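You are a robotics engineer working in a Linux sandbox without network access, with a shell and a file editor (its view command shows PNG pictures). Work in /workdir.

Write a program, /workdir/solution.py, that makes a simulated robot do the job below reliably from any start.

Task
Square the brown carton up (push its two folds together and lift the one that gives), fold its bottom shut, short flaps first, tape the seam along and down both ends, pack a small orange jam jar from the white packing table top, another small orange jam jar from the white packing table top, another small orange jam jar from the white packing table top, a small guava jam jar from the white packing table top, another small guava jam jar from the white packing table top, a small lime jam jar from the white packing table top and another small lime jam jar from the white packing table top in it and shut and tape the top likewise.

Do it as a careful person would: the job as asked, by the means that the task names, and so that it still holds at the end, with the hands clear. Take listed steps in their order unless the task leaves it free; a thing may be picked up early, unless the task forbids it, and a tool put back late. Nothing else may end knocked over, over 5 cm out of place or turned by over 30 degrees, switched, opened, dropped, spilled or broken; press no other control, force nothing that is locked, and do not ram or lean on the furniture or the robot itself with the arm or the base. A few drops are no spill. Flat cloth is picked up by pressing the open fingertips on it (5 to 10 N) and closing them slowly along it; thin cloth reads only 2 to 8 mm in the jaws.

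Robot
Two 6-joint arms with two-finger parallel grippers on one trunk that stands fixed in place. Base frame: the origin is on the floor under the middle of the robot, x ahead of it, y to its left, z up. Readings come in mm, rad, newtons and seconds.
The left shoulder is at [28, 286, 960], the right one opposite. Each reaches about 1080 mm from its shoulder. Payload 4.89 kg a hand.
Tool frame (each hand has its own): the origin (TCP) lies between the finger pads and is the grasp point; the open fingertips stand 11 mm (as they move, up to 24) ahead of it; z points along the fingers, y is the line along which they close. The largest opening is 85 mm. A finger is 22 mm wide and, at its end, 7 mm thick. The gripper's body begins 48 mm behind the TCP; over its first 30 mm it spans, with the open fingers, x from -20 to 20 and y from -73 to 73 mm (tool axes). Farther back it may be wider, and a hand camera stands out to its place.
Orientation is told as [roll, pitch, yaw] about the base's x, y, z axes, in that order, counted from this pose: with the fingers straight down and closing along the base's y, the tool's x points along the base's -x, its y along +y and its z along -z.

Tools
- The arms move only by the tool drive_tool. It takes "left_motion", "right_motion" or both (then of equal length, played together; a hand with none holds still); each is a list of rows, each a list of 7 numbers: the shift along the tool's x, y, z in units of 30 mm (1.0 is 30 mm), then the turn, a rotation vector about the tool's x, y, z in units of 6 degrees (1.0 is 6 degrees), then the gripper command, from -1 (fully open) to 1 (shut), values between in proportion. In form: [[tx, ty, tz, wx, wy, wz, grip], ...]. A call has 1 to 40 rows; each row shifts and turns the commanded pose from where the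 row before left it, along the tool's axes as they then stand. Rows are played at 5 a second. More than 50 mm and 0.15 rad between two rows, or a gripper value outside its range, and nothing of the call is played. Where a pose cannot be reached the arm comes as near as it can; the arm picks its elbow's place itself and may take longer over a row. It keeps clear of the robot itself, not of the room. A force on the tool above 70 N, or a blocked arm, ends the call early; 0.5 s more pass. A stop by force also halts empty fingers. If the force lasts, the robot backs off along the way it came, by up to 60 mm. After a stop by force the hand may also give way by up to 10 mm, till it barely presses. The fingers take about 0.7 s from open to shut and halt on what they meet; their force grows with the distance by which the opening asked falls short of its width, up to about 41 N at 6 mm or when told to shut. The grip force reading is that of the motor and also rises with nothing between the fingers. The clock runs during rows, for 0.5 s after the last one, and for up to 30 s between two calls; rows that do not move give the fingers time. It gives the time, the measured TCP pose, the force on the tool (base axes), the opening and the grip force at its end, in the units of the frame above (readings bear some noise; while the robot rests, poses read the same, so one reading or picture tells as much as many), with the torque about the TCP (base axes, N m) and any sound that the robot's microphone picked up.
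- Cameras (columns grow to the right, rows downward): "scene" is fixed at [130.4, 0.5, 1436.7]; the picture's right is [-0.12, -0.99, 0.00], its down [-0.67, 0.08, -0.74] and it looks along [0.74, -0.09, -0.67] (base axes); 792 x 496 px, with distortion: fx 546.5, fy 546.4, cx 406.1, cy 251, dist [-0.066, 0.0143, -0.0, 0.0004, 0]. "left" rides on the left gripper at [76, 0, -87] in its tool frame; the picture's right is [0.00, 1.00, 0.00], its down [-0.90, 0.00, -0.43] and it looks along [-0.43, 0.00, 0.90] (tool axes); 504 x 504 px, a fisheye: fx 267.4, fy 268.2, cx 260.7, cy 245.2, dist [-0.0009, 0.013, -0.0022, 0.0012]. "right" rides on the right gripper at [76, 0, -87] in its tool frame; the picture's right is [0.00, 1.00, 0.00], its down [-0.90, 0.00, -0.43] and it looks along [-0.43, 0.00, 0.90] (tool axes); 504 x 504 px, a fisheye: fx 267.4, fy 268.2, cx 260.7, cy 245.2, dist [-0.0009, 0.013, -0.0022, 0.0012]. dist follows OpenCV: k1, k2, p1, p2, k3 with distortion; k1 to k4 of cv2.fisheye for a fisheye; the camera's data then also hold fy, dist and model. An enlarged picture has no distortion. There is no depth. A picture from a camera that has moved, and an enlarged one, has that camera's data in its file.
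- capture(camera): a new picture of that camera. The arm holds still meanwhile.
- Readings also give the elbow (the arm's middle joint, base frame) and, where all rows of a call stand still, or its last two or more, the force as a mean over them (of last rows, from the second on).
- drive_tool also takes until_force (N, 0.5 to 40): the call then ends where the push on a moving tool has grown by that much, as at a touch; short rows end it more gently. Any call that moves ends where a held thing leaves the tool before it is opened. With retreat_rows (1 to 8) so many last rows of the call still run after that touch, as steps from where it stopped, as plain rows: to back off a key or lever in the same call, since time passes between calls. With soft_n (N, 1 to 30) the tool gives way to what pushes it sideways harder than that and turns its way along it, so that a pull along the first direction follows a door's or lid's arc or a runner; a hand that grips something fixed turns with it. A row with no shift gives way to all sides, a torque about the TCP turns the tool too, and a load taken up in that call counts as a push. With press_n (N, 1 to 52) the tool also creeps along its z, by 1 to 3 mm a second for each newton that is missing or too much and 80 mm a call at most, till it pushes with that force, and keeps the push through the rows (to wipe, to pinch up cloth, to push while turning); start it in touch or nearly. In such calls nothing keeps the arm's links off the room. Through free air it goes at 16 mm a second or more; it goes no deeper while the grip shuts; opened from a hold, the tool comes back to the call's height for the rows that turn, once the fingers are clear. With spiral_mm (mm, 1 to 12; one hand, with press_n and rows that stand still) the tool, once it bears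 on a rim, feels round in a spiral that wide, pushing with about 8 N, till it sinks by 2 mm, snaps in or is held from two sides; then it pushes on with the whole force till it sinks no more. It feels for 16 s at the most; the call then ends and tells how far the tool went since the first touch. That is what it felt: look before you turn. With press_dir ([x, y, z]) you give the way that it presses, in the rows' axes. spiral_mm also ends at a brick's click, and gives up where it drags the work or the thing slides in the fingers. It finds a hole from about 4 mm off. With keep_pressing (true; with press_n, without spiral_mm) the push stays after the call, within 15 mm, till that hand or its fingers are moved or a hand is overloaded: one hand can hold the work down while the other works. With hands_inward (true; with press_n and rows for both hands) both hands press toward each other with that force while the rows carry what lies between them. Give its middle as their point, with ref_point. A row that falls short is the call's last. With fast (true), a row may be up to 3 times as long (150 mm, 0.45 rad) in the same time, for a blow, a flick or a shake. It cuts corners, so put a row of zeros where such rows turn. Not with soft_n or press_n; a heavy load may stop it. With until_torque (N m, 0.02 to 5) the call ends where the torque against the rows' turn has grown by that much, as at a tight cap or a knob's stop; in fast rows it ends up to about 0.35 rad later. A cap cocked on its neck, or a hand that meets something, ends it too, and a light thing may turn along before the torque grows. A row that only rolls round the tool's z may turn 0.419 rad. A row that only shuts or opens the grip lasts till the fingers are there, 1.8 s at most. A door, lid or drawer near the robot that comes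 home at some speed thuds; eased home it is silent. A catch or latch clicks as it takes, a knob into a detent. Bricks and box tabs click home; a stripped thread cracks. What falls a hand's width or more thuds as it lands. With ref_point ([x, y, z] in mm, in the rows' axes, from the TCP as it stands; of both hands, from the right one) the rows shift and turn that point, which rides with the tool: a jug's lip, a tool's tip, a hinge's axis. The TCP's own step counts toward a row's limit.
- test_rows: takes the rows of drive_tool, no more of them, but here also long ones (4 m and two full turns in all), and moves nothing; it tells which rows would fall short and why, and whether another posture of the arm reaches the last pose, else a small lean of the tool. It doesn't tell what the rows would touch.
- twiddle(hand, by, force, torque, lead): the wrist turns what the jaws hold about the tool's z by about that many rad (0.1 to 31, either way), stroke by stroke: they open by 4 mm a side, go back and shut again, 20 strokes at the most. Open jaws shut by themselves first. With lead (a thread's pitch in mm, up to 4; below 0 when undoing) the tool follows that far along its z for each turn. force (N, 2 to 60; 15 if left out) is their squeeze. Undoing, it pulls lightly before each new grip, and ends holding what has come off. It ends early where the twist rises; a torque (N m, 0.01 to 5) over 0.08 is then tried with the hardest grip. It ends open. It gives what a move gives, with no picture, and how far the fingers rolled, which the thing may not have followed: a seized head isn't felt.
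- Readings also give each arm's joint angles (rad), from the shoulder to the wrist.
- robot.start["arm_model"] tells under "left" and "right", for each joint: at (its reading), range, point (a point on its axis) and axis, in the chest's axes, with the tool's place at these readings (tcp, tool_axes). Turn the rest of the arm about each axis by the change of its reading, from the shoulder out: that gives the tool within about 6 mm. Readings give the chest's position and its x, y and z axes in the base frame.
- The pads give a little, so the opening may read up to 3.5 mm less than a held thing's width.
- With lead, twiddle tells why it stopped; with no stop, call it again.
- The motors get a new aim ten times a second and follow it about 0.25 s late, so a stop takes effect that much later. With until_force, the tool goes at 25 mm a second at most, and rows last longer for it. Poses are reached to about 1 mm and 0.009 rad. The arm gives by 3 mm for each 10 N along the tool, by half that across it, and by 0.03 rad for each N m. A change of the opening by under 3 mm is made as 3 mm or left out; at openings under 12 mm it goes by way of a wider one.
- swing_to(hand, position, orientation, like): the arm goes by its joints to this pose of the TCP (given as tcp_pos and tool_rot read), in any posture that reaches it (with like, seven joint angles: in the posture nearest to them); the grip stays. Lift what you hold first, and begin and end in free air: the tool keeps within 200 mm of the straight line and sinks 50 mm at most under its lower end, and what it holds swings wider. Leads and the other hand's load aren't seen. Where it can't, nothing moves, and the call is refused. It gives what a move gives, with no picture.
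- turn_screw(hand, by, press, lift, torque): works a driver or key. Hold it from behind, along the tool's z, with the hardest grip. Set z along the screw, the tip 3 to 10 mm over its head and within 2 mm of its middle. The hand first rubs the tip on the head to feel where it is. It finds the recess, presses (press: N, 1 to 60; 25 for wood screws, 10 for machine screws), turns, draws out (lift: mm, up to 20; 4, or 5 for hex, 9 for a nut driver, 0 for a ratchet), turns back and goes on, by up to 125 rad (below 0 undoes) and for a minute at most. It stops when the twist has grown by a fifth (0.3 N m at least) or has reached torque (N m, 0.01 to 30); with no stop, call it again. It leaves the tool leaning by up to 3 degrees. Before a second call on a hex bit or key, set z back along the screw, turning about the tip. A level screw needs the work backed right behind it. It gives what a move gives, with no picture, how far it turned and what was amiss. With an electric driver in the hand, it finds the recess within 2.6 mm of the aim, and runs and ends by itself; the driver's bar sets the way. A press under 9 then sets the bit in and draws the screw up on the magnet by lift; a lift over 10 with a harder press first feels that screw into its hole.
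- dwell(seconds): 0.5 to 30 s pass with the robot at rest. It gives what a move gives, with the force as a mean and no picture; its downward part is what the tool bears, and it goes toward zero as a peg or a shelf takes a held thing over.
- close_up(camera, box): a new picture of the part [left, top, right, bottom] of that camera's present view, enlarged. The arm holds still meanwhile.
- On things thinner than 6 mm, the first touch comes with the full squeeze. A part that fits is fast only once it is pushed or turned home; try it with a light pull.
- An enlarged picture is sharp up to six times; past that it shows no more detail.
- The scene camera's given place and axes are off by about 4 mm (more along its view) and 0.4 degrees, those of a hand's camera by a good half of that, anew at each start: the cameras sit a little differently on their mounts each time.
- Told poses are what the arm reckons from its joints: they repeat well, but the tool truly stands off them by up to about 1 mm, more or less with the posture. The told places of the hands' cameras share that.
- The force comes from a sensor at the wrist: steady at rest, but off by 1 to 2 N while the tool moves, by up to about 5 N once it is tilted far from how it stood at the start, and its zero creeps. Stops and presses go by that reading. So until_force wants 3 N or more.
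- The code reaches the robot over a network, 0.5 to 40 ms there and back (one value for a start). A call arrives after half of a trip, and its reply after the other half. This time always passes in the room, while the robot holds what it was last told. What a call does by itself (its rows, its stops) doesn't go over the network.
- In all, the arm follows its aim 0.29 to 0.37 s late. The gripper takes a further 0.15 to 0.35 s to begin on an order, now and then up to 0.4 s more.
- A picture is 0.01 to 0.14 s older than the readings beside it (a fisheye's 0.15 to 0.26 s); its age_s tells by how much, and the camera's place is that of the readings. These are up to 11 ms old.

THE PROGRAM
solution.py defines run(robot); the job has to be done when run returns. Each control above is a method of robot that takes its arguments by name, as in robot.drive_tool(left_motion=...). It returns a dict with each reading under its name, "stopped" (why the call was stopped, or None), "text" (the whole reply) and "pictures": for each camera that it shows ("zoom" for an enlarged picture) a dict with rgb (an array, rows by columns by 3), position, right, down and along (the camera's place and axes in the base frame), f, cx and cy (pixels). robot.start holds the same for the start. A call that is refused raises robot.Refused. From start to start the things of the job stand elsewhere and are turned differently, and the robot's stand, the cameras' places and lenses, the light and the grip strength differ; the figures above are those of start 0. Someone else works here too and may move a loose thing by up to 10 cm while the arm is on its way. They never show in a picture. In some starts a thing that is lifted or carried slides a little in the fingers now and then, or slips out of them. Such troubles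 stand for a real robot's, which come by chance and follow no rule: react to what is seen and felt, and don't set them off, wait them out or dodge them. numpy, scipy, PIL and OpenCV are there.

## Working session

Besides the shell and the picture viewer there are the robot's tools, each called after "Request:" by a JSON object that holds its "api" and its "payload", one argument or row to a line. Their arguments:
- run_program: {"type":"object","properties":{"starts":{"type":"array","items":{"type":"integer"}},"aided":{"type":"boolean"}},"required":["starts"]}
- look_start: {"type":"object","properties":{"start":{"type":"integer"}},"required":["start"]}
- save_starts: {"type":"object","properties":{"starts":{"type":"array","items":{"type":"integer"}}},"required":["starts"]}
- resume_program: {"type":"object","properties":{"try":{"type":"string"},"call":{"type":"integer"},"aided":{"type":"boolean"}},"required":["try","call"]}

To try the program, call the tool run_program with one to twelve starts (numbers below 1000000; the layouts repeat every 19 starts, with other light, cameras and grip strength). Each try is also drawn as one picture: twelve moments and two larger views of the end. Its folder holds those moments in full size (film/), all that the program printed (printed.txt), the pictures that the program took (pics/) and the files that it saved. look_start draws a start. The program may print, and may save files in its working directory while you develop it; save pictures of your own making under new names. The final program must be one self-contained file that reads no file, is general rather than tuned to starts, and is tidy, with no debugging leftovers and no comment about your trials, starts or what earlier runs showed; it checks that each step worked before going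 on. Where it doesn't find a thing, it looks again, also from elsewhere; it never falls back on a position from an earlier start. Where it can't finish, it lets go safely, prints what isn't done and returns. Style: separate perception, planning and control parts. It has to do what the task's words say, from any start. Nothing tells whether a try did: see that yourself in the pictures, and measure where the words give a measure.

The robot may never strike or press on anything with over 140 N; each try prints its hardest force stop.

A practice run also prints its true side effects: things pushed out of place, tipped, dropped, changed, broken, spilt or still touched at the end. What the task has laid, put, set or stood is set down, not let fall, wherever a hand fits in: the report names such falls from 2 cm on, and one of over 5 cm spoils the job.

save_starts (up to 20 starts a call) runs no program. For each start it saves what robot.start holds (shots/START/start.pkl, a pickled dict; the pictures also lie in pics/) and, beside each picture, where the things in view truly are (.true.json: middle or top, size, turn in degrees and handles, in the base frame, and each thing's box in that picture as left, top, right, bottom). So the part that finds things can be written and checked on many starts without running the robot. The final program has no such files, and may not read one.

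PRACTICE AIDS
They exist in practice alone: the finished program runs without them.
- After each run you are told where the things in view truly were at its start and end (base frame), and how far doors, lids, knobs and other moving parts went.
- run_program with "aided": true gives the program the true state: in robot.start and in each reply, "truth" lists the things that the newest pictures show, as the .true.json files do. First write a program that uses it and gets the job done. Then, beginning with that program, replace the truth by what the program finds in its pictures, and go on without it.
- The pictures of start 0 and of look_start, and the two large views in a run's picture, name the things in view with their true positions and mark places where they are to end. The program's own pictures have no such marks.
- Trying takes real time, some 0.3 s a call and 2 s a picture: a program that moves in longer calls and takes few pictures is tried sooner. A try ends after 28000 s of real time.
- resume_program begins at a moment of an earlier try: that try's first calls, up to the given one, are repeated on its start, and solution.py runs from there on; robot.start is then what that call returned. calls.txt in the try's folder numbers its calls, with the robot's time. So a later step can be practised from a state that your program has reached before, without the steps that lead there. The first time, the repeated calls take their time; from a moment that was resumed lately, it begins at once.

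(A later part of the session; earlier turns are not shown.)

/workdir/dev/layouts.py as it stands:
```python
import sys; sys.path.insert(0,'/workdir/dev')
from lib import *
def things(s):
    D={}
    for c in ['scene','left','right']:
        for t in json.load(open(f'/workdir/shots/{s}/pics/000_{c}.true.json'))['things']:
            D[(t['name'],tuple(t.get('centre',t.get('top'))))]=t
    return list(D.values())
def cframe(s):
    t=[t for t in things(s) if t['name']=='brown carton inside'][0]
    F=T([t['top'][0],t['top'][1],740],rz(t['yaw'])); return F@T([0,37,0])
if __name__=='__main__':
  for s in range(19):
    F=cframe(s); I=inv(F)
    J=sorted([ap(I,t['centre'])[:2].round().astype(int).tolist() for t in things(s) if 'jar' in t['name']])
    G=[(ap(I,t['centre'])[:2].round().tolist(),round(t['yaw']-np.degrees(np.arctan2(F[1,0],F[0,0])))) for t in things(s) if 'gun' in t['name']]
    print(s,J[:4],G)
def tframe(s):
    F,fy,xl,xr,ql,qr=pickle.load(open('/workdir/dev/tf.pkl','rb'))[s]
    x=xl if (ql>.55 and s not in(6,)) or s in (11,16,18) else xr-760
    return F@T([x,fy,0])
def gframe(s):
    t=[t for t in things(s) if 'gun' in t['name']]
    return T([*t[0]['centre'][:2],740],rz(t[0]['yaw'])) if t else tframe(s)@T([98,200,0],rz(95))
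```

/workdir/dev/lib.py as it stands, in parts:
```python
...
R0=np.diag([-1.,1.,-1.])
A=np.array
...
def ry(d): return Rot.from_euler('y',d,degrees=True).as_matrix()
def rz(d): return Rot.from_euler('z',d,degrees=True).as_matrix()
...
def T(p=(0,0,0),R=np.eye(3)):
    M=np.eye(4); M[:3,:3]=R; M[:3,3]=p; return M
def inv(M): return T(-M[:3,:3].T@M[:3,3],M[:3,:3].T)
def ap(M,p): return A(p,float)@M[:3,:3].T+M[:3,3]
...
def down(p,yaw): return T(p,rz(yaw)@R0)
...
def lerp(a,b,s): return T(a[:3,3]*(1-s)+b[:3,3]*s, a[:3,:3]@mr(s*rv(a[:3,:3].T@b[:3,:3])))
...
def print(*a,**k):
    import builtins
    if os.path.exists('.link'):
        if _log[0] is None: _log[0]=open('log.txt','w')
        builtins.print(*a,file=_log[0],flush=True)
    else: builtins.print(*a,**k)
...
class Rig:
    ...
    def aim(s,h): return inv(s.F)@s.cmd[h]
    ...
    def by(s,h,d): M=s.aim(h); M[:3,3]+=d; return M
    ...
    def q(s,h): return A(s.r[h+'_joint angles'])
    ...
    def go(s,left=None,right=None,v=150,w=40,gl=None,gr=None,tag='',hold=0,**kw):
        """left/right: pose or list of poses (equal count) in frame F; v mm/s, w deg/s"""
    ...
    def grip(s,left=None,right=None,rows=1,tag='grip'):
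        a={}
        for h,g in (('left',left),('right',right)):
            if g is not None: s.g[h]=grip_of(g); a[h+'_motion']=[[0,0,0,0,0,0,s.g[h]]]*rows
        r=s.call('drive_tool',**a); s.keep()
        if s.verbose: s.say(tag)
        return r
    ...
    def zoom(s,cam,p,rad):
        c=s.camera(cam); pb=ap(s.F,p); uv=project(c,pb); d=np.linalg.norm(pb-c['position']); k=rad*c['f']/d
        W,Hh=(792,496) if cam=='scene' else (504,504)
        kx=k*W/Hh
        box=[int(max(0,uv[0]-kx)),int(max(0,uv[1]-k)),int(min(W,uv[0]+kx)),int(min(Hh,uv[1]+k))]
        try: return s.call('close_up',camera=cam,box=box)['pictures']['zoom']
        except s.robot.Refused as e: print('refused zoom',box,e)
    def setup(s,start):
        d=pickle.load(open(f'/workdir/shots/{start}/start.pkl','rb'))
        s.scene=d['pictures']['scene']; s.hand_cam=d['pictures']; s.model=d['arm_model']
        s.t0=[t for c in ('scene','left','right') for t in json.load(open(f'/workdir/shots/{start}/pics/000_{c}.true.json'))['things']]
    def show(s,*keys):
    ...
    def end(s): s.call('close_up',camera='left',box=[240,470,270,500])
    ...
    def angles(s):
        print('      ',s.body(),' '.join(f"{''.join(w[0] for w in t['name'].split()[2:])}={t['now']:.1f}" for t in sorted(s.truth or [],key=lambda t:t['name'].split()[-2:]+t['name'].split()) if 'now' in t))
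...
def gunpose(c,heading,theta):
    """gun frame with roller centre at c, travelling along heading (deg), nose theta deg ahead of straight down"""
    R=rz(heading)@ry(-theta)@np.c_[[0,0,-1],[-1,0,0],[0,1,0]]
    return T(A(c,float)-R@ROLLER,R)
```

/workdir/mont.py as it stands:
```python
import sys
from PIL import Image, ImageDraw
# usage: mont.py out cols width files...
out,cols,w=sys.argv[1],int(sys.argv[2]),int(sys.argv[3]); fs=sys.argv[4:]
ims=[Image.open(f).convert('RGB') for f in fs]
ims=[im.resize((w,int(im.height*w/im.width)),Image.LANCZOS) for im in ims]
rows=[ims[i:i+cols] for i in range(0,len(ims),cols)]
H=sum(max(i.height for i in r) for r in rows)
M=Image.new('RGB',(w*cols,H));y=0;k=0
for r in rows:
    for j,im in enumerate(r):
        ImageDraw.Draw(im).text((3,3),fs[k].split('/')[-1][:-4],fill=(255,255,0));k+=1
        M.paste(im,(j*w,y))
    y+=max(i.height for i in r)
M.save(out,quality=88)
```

View /workdir/view/a.jpg

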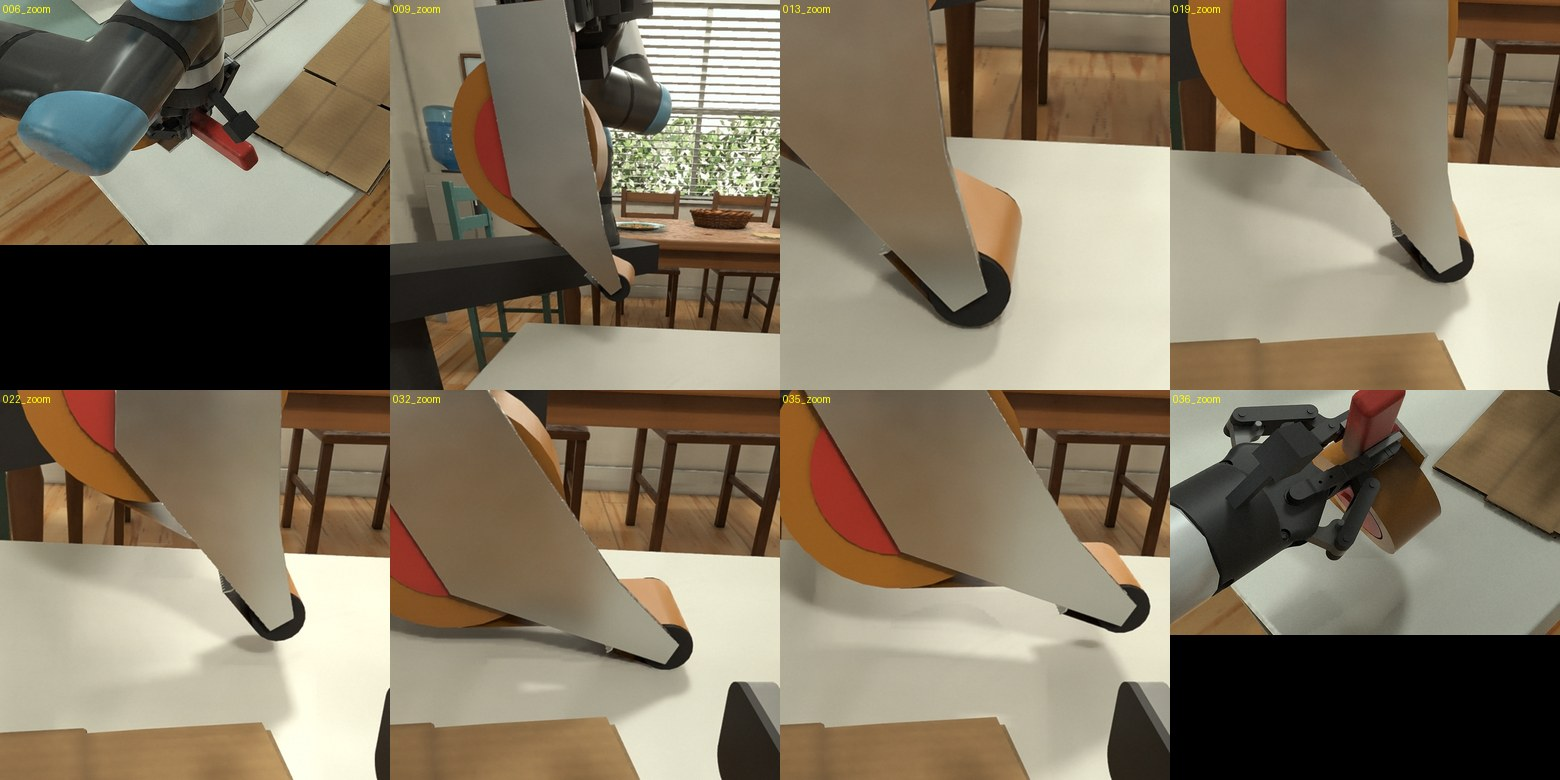

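```bash
cd /workdir
cat > solution.py <<'E'
import sys,time; sys.path.insert(0,'/workdir/dev')
from lib import *
from layouts import *
from kin import *
def run(robot):
    g=Rig(robot); g.setup(12); g.F=cframe(12); G=inv(g.F)@gframe(12)
    GR=T([-45,-15,33],ry(-20)@R0@rz(180))
    g.go(left=[lerp(g.aim('left'),G@T([-45,-15,153],rz(-90)@R0),1),G@GR@T([0,0,-120])],gl=55,v=200,w=60)
    g.go(left=G@GR); g.grip(left=0,rows=2)
    g.go(left=T([0,0,120])@G@GR,v=100,hold=2)
    hand=lambda v,z,th: gunpose([10,v,z],90,th)@GR
    g.go(left=hand(-30,100,0),right=down([170,0,80],0),gr=60,w=30,hold=2); print(g.q('left'))
    g.go(right=down([170,0,10],0),until_force=6,v=20)
    g.go(right=g.by('right',[0,0,-3]),hold=2)
    g.go(left=hand(-30,32,0),hold=2)
    g.go(left=hand(-30,0,0),until_force=5,v=15,tag='touch'); z=g.aim('left')[2,3]-hand(-30,0,0)[2,3]; print('z',z)
    z-=3
    g.go(left=hand(-30,z,0),hold=2); g.zoom('scene',[10,0,20],70)
    for v in (-25,-15,0,30):
        g.go(left=hand(v,z,0),v=30,hold=0,tag=f'v{v}')
    g.zoom('scene',[10,0,20],70)
    g.go(left=hand(30,z+20,0),v=30,hold=2,tag='up'); g.zoom('scene',[10,0,20],70)
    g.go(left=hand(70,z+20,0),v=30,hold=0,tag='on'); g.go(left=hand(110,z+40,0),v=30,hold=2,tag='on'); g.zoom('scene',[10,40,20],90)
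    g.go(left=hand(70,z+40,0),v=30,hold=2,tag='back'); g.zoom('scene',[10,40,20],90)
    g.go(left=hand(70,z,0),v=30,hold=2,tag='down')
    g.go(left=hand(95,z,0),v=30,hold=2,tag='on'); g.zoom('scene',[10,40,20],90)
    for th in (20,35,42):
        g.go(left=hand(95,z,th),w=15,hold=2,tag=f'th{th}')
    g.zoom('scene',[10,40,20],90)
    g.go(left=hand(115,z+60,20),v=30,hold=2,tag='up'); g.zoom('scene',[10,40,20],90)
    g.show('tape')
    g.end()
E
```

```text
(no output)
```

Request:
{"api": "run_program", "payload": {
  "starts": [12],
  "aided": true
}}

```text
start 12: the program ran to its end; ended at 54 s after 33 calls; force stops 0; side effects: parcel back is still touched; parcel gun is still touched; picture: runs/009_start12/film.png
truly, at the start (base frame, mm): brown carton middle [582.0, 14.0, 742.0], turned -35.0 degrees; small orange jam jar middle [832.0, -280.0, 766.0], turned -36.0 degrees; brown carton inside top [560.0, -16.0, 813.0], turned -35.0 degrees; small orange jam jar middle [811.0, -145.0, 766.0], turned -53.0 degrees; small orange jam jar middle [767.0, -218.0, 766.0], turned -56.0 degrees; small guava jam jar middle [903.0, -209.0, 766.0], turned -46.0 degrees; small guava jam jar middle [848.0, -90.0, 766.0], turned -47.0 degrees; small lime jam jar middle [899.0, -42.0, 766.0], turned -34.0 degrees; small lime jam jar middle [975.0, -122.0, 766.0], turned -31.0 degrees; brown carton back bottom flap middle [650.0, -131.0, 751.0], turned to 0.0 degrees (shut 90.0, open 0.0); red tape gun middle [492.0, 234.0, 769.0], turned 50.0 degrees; brown carton left top flap middle [596.0, 96.0, 748.0], turned to 0.0 degrees (shut 90.0, open 0.0); brown carton front top flap middle [627.0, 78.0, 742.0], turned to 0.0 degrees (shut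 90.0, open 0.0); brown carton left wall middle [553.0, 34.0, 748.0], turned to 2.0 degrees (shut 90.0, open 0.0); brown carton back wall middle [696.0, -67.0, 751.0], turned to 178.0 degrees (shut 90.0, open 0.0); brown carton front bottom flap middle [536.0, -50.0, 742.0], turned to 0.0 degrees (shut 90.0, open 0.0)
truly, at the end (base frame, mm): brown carton middle [582.0, 14.0, 743.0], turned -35.0 degrees; small orange jam jar middle [832.0, -280.0, 766.0], turned -36.0 degrees; brown carton inside top [561.0, -17.0, 815.0], turned -35.0 degrees; small orange jam jar middle [811.0, -145.0, 766.0], turned -53.0 degrees; small orange jam jar middle [767.0, -218.0, 766.0], turned -56.0 degrees; small guava jam jar middle [903.0, -209.0, 766.0], turned -46.0 degrees; small guava jam jar middle [848.0, -90.0, 766.0], turned -47.0 degrees; small lime jam jar middle [899.0, -42.0, 766.0], turned -34.0 degrees; brown carton back wall middle [696.0, -67.0, 750.0], turned to 178.0 degrees (shut 90.0, open 0.0); red tape gun middle [599.0, 21.0, 936.0], turned 51.0 degrees; brown carton back top flap middle [742.0, -2.0, 750.0], turned to 0.0 degrees (shut 90.0, open 0.0); brown carton back bottom flap middle [651.0, -131.0, 750.0], turned to 0.0 degrees (shut 90.0, open 0.0); brown carton front top flap middle [627.0, 78.0, 743.0], turned to -0.0 degrees (shut 90.0, open 0.0); brown carton front bottom flap middle [536.0, -50.0, 744.0], turned to 0.0 degrees (shut 90.0, open 0.0); brown carton left wall middle [553.0, 34.0, 750.0], turned to 2.0 degrees (shut 90.0, open 0.0); brown carton left top flap middle [596.0, 95.0, 750.0], turned to 0.4 degrees (shut 90.0, open 0.0)
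truly, parts that move: brown carton back bottom flap turns from 90 (shut) to 0 (open) degrees: 0 at the start, 0 to 0 on the way, 0 at the end; brown carton left top flap turns from 90 (shut) to 0 (open) degrees: 0 at the start, 0 to 0.4 on the way, 0.4 at the end; brown carton front top flap turns from 90 (shut) to 0 (open) degrees: 0 at the start, 0 to 0 on the way, -0 at the end; brown carton left wall turns from 90 (shut) to 0 (open) degrees: 2 at the start, 2 to 2 on the way, 2 at the end; brown carton back wall turns from 90 (shut) to 0 (open) degrees: 178 at the start, 178 to 178 on the way, 178 at the end; brown carton front bottom flap turns from 90 (shut) to 0 (open) degrees: 0 at the start, 0 to 0 on the way, 0 at the end; brown carton left bottom flap turns from 90 (shut) to 0 (open) degrees: 0 at the start, 0 to 0 on the way, 0 at the end; brown carton back top flap turns from 90 (shut) to 0 (open) degrees: 0 at the start, 0 to 0 on the way, 0 at the end
```

```bash
cd /workdir; cut -c1-150 runs/009*/log.txt | tail -24; python3 mont.py view/a.jpg 3 520 $(ls runs/009*/pics/*zoom.png | sed -n '2,6p;8p')
```

```text
[4] t=10  L p[-188.1   82.4  152.7] f[ 0.1  1.1 -3.4] g22.1/40 R p[ 214.6 -279.6  236.9] f[-0.2  0.2 -0.3] g85.1/0
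[5] t=15  L p[  5.9 -66.5 285.9] f[-0.9  0.9 -7.9] g22.1/40 R p[169.8   0.6  79.5] f[-0.5 -0.5 -0.5] g60.5/0
[ 0.5  0.4  0.   2.1  3.8  1.5 -0. ]
[6] t=19  L p[  5.6 -66.5 286.4] f[-1.1  1.3 -7.9] g22.1/40 R p[170.1   0.9  29.4] f[-0.4  0.4  0.1] g60.5/0 stopped in row 15 (right hand): TOUCH
[7] t=20  L p[  5.4 -66.7 286.4] f[-0.9  1.3 -7.6] g22.1/40 R p[170.1   1.1  29.1] f[-1.2 -0.9  5.7] g60.5/1
[8] t=22  L p[  6.  -66.5 218.4] f[-1.3  1.7 -7.8] g22.1/40 R p[170.1   1.1  29.1] f[-1.  -0.6  5.7] g60.5/1
[9] t=23 touch L p[  5.8 -66.7 211.8] f[-1.2  1.  -7.8] g22.1/40 R p[169.7   1.   30.8] f[-0.7 -0.1  1. ] g60.5/0 stopped in row 5 (left hand): TOUCH
z 25.309090909090855
[10] t=24  L p[  5.5 -66.1 210.6] f[-1.3  0.8 -1. ] g22.1/40 R p[169.7   1.1  31.2] f[-0.8 -0.4  2.3] g60.5/0
[12] t=25 v-25 L p[  5.7 -61.7 210.9] f[-1.1  0.1 -0.6] g22.1/39 R p[169.7   1.1  31.2] f[-0.7 -0.2  2.1] g60.5/0
[13] t=26 v-15 L p[  6.1 -51.1 210.7] f[-0.9  0.5 -1.2] g22.1/40 R p[169.7   1.1  31.2] f[-0.8 -0.3  2.5] g60.5/0
[14] t=28 v0 L p[  5.9 -36.3 210.6] f[-1.3 -0.2 -0.8] g22.1/40 R p[169.7   1.1  31.2] f[-1.  -0.1  2. ] g60.5/0
[15] t=29 v30 L p[  5.7  -6.5 210.8] f[-1.2 -0.1 -1.2] g22.1/40 R p[169.7   1.1  31.2] f[-0.8  0.3  2.1] g60.5/0
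[17] t=31 up L p[  6.4  -6.2 229.3] f[-0.9  1.2 -8.5] g22.1/40 R p[169.8   0.8  30.6] f[-0.5 -0.2  0.5] g60.5/0
[19] t=33 on L p[  6.6  33.8 229.7] f[-1.1  1.1 -8.1] g22.1/40 R p[169.9   0.9  30.6] f[-0.5 -0.7  0. ] g60.5/0
[20] t=36 on L p[  6.1  73.9 249.9] f[-0.8  0.6 -8. ] g22.1/40 R p[169.9   0.9  30.6] f[-0.2 -0.5  0.4] g60.5/0
[22] t=38 back L p[  5.9  33.7 249.1] f[-1.   1.5 -8.2] g22.1/40 R p[169.9   0.9  30.6] f[-0.6 -0.   0.2] g60.5/0
[24] t=41 down L p[  6.   33.4 210.4] f[-0.8  0.6 -0.9] g22.1/39 R p[169.6   0.9  31.3] f[-1.2  0.1  2.2] g60.5/0
[25] t=43 on L p[  5.8  58.8 210.4] f[-0.8  0.3 -1. ] g22.1/40 R p[169.6   0.9  31.3] f[-0.9  0.4  2.2] g60.5/0
[27] t=45 th20 L p[  5.5  -2.7 186.5] f[-1.1  1.6 -4.5] g22.1/40 R p[169.6   0.9  31.3] f[-1.4 -0.1  2.7] g60.5/0
[28] t=47 th35 L p[  5.9 -41.6 155. ] f[-0.7  1.7 -4.6] g22.1/40 R p[169.6   0.9  31.3] f[-1.2 -0.   2.7] g60.5/1
[29] t=49 th42 L p[  5.5 -57.  143.6] f[-1.1  1.9 12.1] g22.1/40 R p[169.7   0.9  31.3] f[-0.4  0.4  2.1] g60.5/0
[31] t=54 up L p[  6.   16.7 245.2] f[-1.   1.4 -8. ] g22.1/40 R p[169.8   0.8  30.6] f[-0.6 -0.3  0.6] g60.5/0
      red tape gun c[ 10.7  15.7 196. ] yaw86 size=[307.0, 125.0, 58.0] tilt=91 foot_top_z=[770.0, 1102.0]
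```

View /workdir/view/a.jpg

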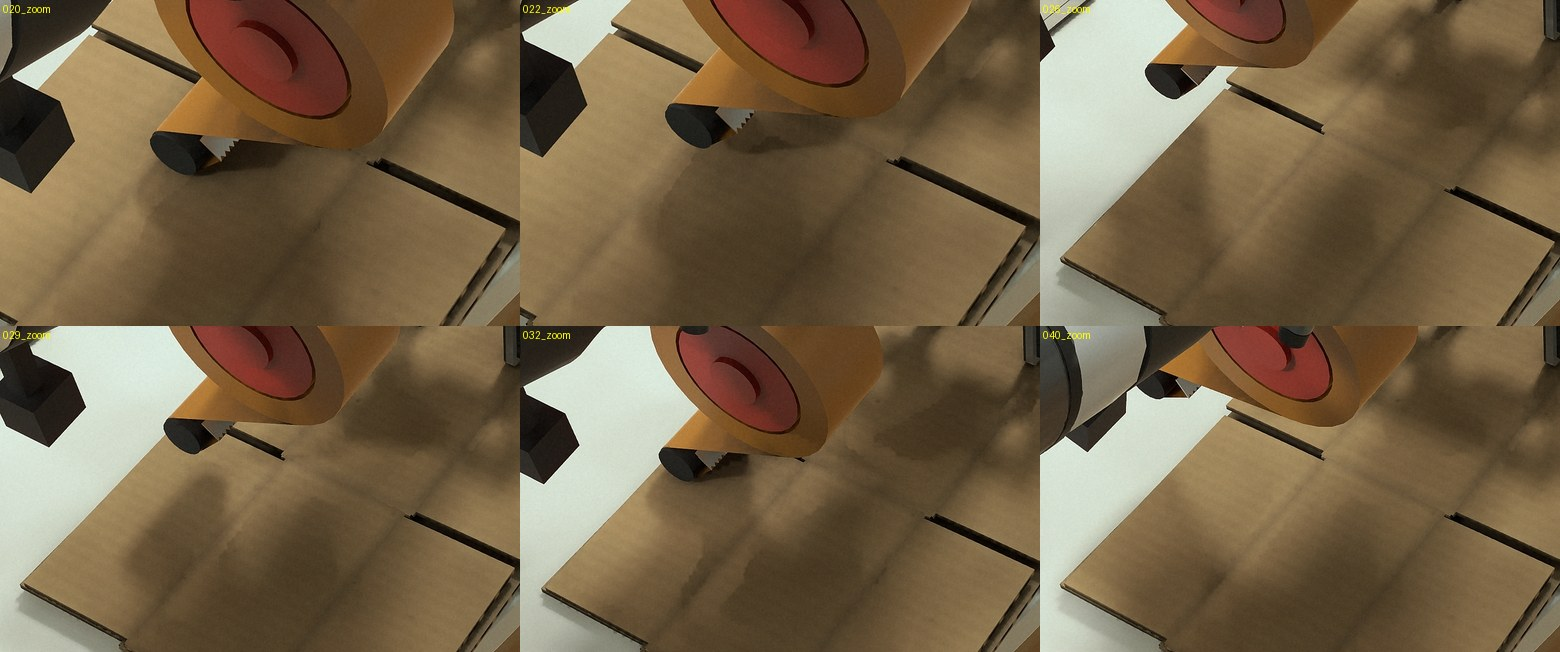

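```bash
cd /workdir
cat > dev/steps.py <<'E'
from lib import *
from layouts import *
from kin import *
def tipoff(gap): return float(np.interp(gap,[0,30,45,60,85],[24,23.7,22.3,19,11]))
def drag(g,C,goal):
    """C, goal: flat carton frames in table frame"""
    P=lambda F,z:(F@down([-50,0,z+9+19],0),F@down([170,0,z+12+19],0))
    l,r=P(C,120); g.go(left=l,right=r,gl=60,gr=60,v=200)
    l,r=P(C,8); g.go(left=l,right=r)
    l,r=P(C,-3); g.go(left=l,right=r,v=25,hold=1,tag='press')
    l,r=P(goal,-3); g.go(left=l,right=r,v=60,w=15,tag='dragged')
    l,r=P(goal,60); g.go(left=l,right=r)
def fold_hands(C,th,sig,bx,pre=0):
    """fingertip edges on the end walls; th corner angle, sig slope of the front wall, bx x of lower right hinge"""
    a=np.radians(th-sig); s=np.radians(sig); w=A([np.cos(a),0,np.sin(a)]); n=A([-np.sin(a),0,np.cos(a)])
    B=A([bx,0,3.5+np.interp(sig,[0,10],[0,3])]); L=B+210*A([-np.cos(s),0,np.sin(s)]); Rf=B+140*w
    t=np.interp(th,[35,95],[0,30])
    cl=L+3.5*n+np.interp(th,[35,95],[0,10])*w; cl[2]=max(cl[2]-np.interp(th,[35,60],[5.5,0]),1.5+22*np.sin(np.radians(t)))
    cr=Rf-3.5*n; cr[2]=max(1.5,cr[2]-np.interp(th,[2,15,60],[6,6,16])); cr[0]-=pre
    if th-sig>90: cr[0]+=16*np.tan(a-np.pi/2)
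    return C@T(cl,ry(-t))@T([-11,0,23.7],R0), C@T(cr)@T([11,0,23.7],R0@rz(g_right_yaw))
g_right_yaw=0
def square(g,C,over=137,shift=90):
    l,r=fold_hands(C,2,0,105); sl,sr=C@T([-7,0,0])@inv(C)@l,C@T([7,0,0])@inv(C)@r
    up=T([0,0,70]); g.go(left=up@sl,right=up@sr,gl=30,gr=30); g.go(left=sl,right=sr,v=80)
    g.go(left=l,v=20); g.go(right=C@T([-15,0,0])@inv(C)@r,until_force=6,v=10,tag='touch')
    d=(inv(C)@r)[0,3]-(inv(C)@g.aim('right'))[0,3]; print('slack',d)
    g.go(right=fold_hands(C,2,0,105,d+25)[1],v=25,tag='pushed'); g.zoom('scene',ap(C,[70,0,40]),200); g.angles()
    def path(pts):
        P=[fold_hands(C,th,sg,105+np.interp(th,[25,80],[0,shift]),np.interp(th,[2,8,16,30,50],[d+25,d+22,d+8,d,0])) for th,sg in pts]
        g.go(left=[p[0] for p in P],right=[p[1] for p in P],v=60,hold=2,tag=str(pts[-1])); g.angles()
    path([(t,0) for t in (5,8,12,16)]); path([(t,0) for t in (20,25,30,35,40)]); path([(t,0) for t in range(45,70,5)]); path([(t,0) for t in range(70,96,5)])
    path([(95+s,s) for s in np.linspace(0,over-95,4)[1:]/2]); path([(95+s,s) for s in np.linspace((over-95)/2,over-95,4)[1:]]); g.zoom('scene',ap(C,[70,0,80]),200)
    path([(95+s,s) for s in np.linspace(over-95,0,8)[1:]])
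    g.go(left=g.by('left',C[:3,:3]@[-20,0,10]),right=g.by('right',C[:3,:3]@[40,0,0]),v=40); g.angles()
E
cat > solution.py <<'E'
import sys,time; sys.path.insert(0,'/workdir/dev')
from steps import *
def run(robot):
    g=Rig(robot); g.setup(12); g.F=tframe(12); C=inv(g.F)@cframe(12)
    goal=T([280,150,0])
    drag(g,C,goal); g.zoom('scene',[350,150,0],200); g.angles()
    square(g,goal)
    g.go(left=g.by('left',[-20,0,200]),right=g.by('right',[0,0,100])); g.zoom('scene',[350,150,60],200); g.angles()
    g.end()
E
```

```text
(no output)
```

Request:
{"api": "run_program", "payload": {
  "starts": [12],
  "aided": true
}}

```text
start 12: the program ran to its end; ended at 38 s after 24 calls; force stops 0; side effects: none; picture: runs/010_start12/film.png
truly, at the start (base frame, mm): brown carton middle [582.0, 14.0, 742.0], turned -35.0 degrees; small orange jam jar middle [832.0, -280.0, 766.0], turned -36.0 degrees; brown carton inside top [560.0, -16.0, 813.0], turned -35.0 degrees; small orange jam jar middle [811.0, -145.0, 766.0], turned -53.0 degrees; small orange jam jar middle [767.0, -218.0, 766.0], turned -56.0 degrees; small guava jam jar middle [903.0, -209.0, 766.0], turned -46.0 degrees; small guava jam jar middle [848.0, -90.0, 766.0], turned -47.0 degrees; small lime jam jar middle [899.0, -42.0, 766.0], turned -34.0 degrees; small lime jam jar middle [975.0, -122.0, 766.0], turned -31.0 degrees; brown carton back bottom flap middle [650.0, -131.0, 751.0], turned to 0.0 degrees (shut 90.0, open 0.0); red tape gun middle [492.0, 234.0, 769.0], turned 50.0 degrees; brown carton left top flap middle [596.0, 96.0, 748.0], turned to 0.0 degrees (shut 90.0, open 0.0); brown carton front top flap middle [627.0, 78.0, 742.0], turned to 0.0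 degrees (shut 90.0, open 0.0); brown carton left wall middle [553.0, 34.0, 748.0], turned to 2.0 degrees (shut 90.0, open 0.0); brown carton back wall middle [696.0, -67.0, 751.0], turned to 178.0 degrees (shut 90.0, open 0.0); brown carton front bottom flap middle [536.0, -50.0, 742.0], turned to 0.0 degrees (shut 90.0, open 0.0)
truly, at the end (base frame, mm): brown carton middle [643.0, 8.0, 742.0], turned -45.0 degrees; small orange jam jar middle [832.0, -280.0, 766.0], turned -36.0 degrees; brown carton inside top [617.0, -18.0, 813.0], turned -45.0 degrees; small orange jam jar middle [811.0, -145.0, 766.0], turned -53.0 degrees; small orange jam jar middle [767.0, -218.0, 766.0], turned -56.0 degrees; small guava jam jar middle [903.0, -209.0, 766.0], turned -46.0 degrees; small guava jam jar middle [848.0, -90.0, 766.0], turned -47.0 degrees; small lime jam jar middle [899.0, -42.0, 766.0], turned -34.0 degrees; small lime jam jar middle [975.0, -122.0, 766.0], turned -31.0 degrees; brown carton back wall middle [663.0, -12.0, 883.0], turned to 101.7 degrees (shut 90.0, open 0.0); brown carton left wall middle [578.0, 74.0, 813.0], turned to 78.3 degrees (shut 90.0, open 0.0); brown carton right wall middle [729.0, -77.0, 812.0], turned to 78.3 degrees (shut 90.0, open 0.0); brown carton back top flap middle [719.0, 44.0, 883.0], turned to 0.0 degrees (shut 90.0, open 0.0); brown carton back bottom flap middle [607.0, -67.0, 883.0], turned to 0.0 degrees (shut 90.0, open 0.0); brown carton left top flap middle [631.0, 127.0, 813.0], turned to 0.0 degrees (shut 90.0, open 0.0); brown carton right top flap middle [782.0, -24.0, 812.0], turned to -0.0 degrees (shut 90.0, open 0.0)
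truly, parts that move: brown carton back bottom flap turns from 90 (shut) to 0 (open) degrees: 0 at the start, 0 to 0 on the way, 0 at the end; brown carton left top flap turns from 90 (shut) to 0 (open) degrees: 0 at the start, 0 to 0 on the way, 0 at the end; brown carton front top flap turns from 90 (shut) to 0 (open) degrees: 0 at the start, 0 to 0 on the way, 0 at the end; brown carton left wall turns from 90 (shut) to 0 (open) degrees: 2 at the start, 2 to 134.4 on the way, 78.3 at the end; brown carton back wall turns from 90 (shut) to 0 (open) degrees: 178 at the start, 45.6 to 178 on the way, 101.7 at the end; brown carton front bottom flap turns from 90 (shut) to 0 (open) degrees: 0 at the start, 0 to 0 on the way, 0 at the end; brown carton left bottom flap turns from 90 (shut) to 0 (open) degrees: 0 at the start, 0 to 0 on the way, 0 at the end; brown carton back top flap turns from 90 (shut) to 0 (open) degrees: 0 at the start, 0 to 0 on the way, 0 at the end
```

```bash
cd /workdir; sed -E 's/ (bbf|lbf|rbf|fbf|ltf|rtf|ftf|btf)=-?0\.0//g' runs/010*/log.txt | cut -c1-170; python3 mont.py view/a.jpg 2 600 $(ls runs/010*/pics/*zoom.png | sed -n '3,4p')
```

```text
[1] t=2  L p[264.8  96.9 147.9] f[-0.2  0.4  0. ] g60.5/0 R p[481.2 136.  151.2] f[-0.4 -0.3 -0.1] g60.5/0
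[2] t=4  L p[265.   97.1  36.1] f[ 0.5 -0.5  0.5] g60.5/0 R p[481.1 135.7  39.2] f[-0.6 -0.2 -0.3] g60.5/0
[3] t=5 press L p[264.9  97.4  28.1] f[-2.1 -0.6  7.5] g60.8/0 R p[481.3 136.1  31.3] f[-1.2 -1.8  5.6] g60.8/1
[4] t=7 dragged L p[230.8 149.4  27.9] f[ 2.  -3.3  6.5] g60.8/2 R p[451.2 149.7  31.3] f[ 0.6 -1.   5.7] g60.8/1
[5] t=8  L p[230.1 149.8  87.8] f[ 0.1 -0.3 -0.5] g60.5/0 R p[450.1 150.2  91.1] f[-0.4 -0.1 -1. ] g60.5/0
       c[282.9 145.2   2. ] yaw0 tilt0 bw=178.0 lw=2.0
[7] t=10  L p[156.4 150.2  95.5] f[ 0.2 -0.2 -0.5] g30.4/0 R p[543.6 150.2  95. ] f[-0.2 -0.1 -0.5] g30.4/0
[8] t=12  L p[156.8 150.2  25.4] f[ 0.4 -0.1  0.4] g30.4/0 R p[543.  150.   25.2] f[0.1 0.5 0.2] g30.4/0
[9] t=13  L p[163.4 150.1  25.2] f[-0.2  0.4  0.2] g30.4/0 R p[543.1 150.   25.3] f[-0.4  0.3 -0.2] g30.4/0
[10] t=15 touch L p[161.8 150.4  25.4] f[-1.1  0.2 -0.3] g30.4/0 R p[533.2 149.8  26. ] f[ 0.6  0.3 -0.6] g30.4/0 stopped in row 8 (right hand): TOUCH
slack 2.800000000000068
[11] t=16 pushed L p[152.2 149.8  25.3] f[-32.    0.3   7.7] g30.4/0 R p[521.8 149.6  28.3] f[35.7 -0.4  0. ] g30.4/0
       c[267.4 145.2   2. ] yaw0 tilt0 bw=177.1 lw=2.9
[13] t=18 (16, 0) L p[157.8 150.   25.3] f[-12.6  -1.    2.5] g30.4/0 R p[525.  150.1  56.9] f[10.7 -0.1 -0.3] g30.4/0
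       c[273.8 145.9   2. ] yaw0 tilt0 bw=165.2 lw=14.8
[14] t=20 (40, 0) L p[182.5 150.3  25.4] f[-5.8 -0.  -1.3] g30.4/0 R p[530.9 150.  104.3] f[5.4 0.  1. ] g30.4/0
       c[300.6 145.9   2. ] yaw0 tilt0 bw=143.6 lw=36.4
[15] t=22 (65, 0) L p[219.8 149.8  29.2] f[-3.5  0.1 -1.9] g30.4/0 R p[524.6 150.  137.9] f[2.3 0.1 1.6] g30.4/0
       c[342.3 145.2   6. ] yaw0 tilt2 bw=114.8 lw=65.2
[16] t=25 (95, 0) L p[237.4 149.7  27.9] f[-1.2  0.5 -2.6] g30.4/0 R p[479.6 149.7 151.5] f[1.7 0.7 0.2] g30.4/0
       c[363.6 145.2   8. ] yaw0 tilt4 bw=85.0 lw=95.0
[17] t=28 (np.float64(116.0), np.float64(21.0)) L p[251.  149.6 106.7] f[-1.6  0.2 -3.1] g30.4/0 R p[479.2 149.9 154.6] f[ 0.8 -0.1 -0.2] g30.4/0
       c[367.8 145.2  49. ] yaw0 tilt25 bw=65.6 lw=114.4
[18] t=31 (np.float64(137.0), np.float64(42.0)) L p[291.9 149.7 171.8] f[-1.5  0.4 -2.5] g30.4/1 R p[479.4 149.9 154.5] f[ 1.3 -0.1 -0.9] g30.4/0
       c[386.2 145.2  82. ] yaw0 tilt47 bw=45.6 lw=134.4
[20] t=34 (np.float64(95.0), np.float64(0.0)) L p[237.5 149.8  28.5] f[-0.2  0.5 -2.1] g30.4/0 R p[479.1 149.7 151.4] f[-0.4 -0.1 -0.3] g30.4/0
       c[363.6 145.2   8. ] yaw0 tilt4 bw=84.4 lw=95.6 rw=95.6
[21] t=36  L p[218.  150.2  37.8] f[ 0.8  0.4 -1.8] g30.4/0 R p[519.1 149.8 150.6] f[ 0.4 -0.2 -0.5] g30.4/0
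       c[362.1 145.2   2. ] yaw0 tilt0 bw=101.6 lw=78.4 rw=78.4
[22] t=38  L p[198.2 149.2 238.5] f[-0.1  0.6 -2.1] g30.4/0 R p[519.2 149.8 251.1] f[ 0.1 -0.1 -0.5] g30.4/0
       c[362.1 145.2   2. ] yaw0 tilt0 bw=101.7 lw=78.3 rw=78.3
```

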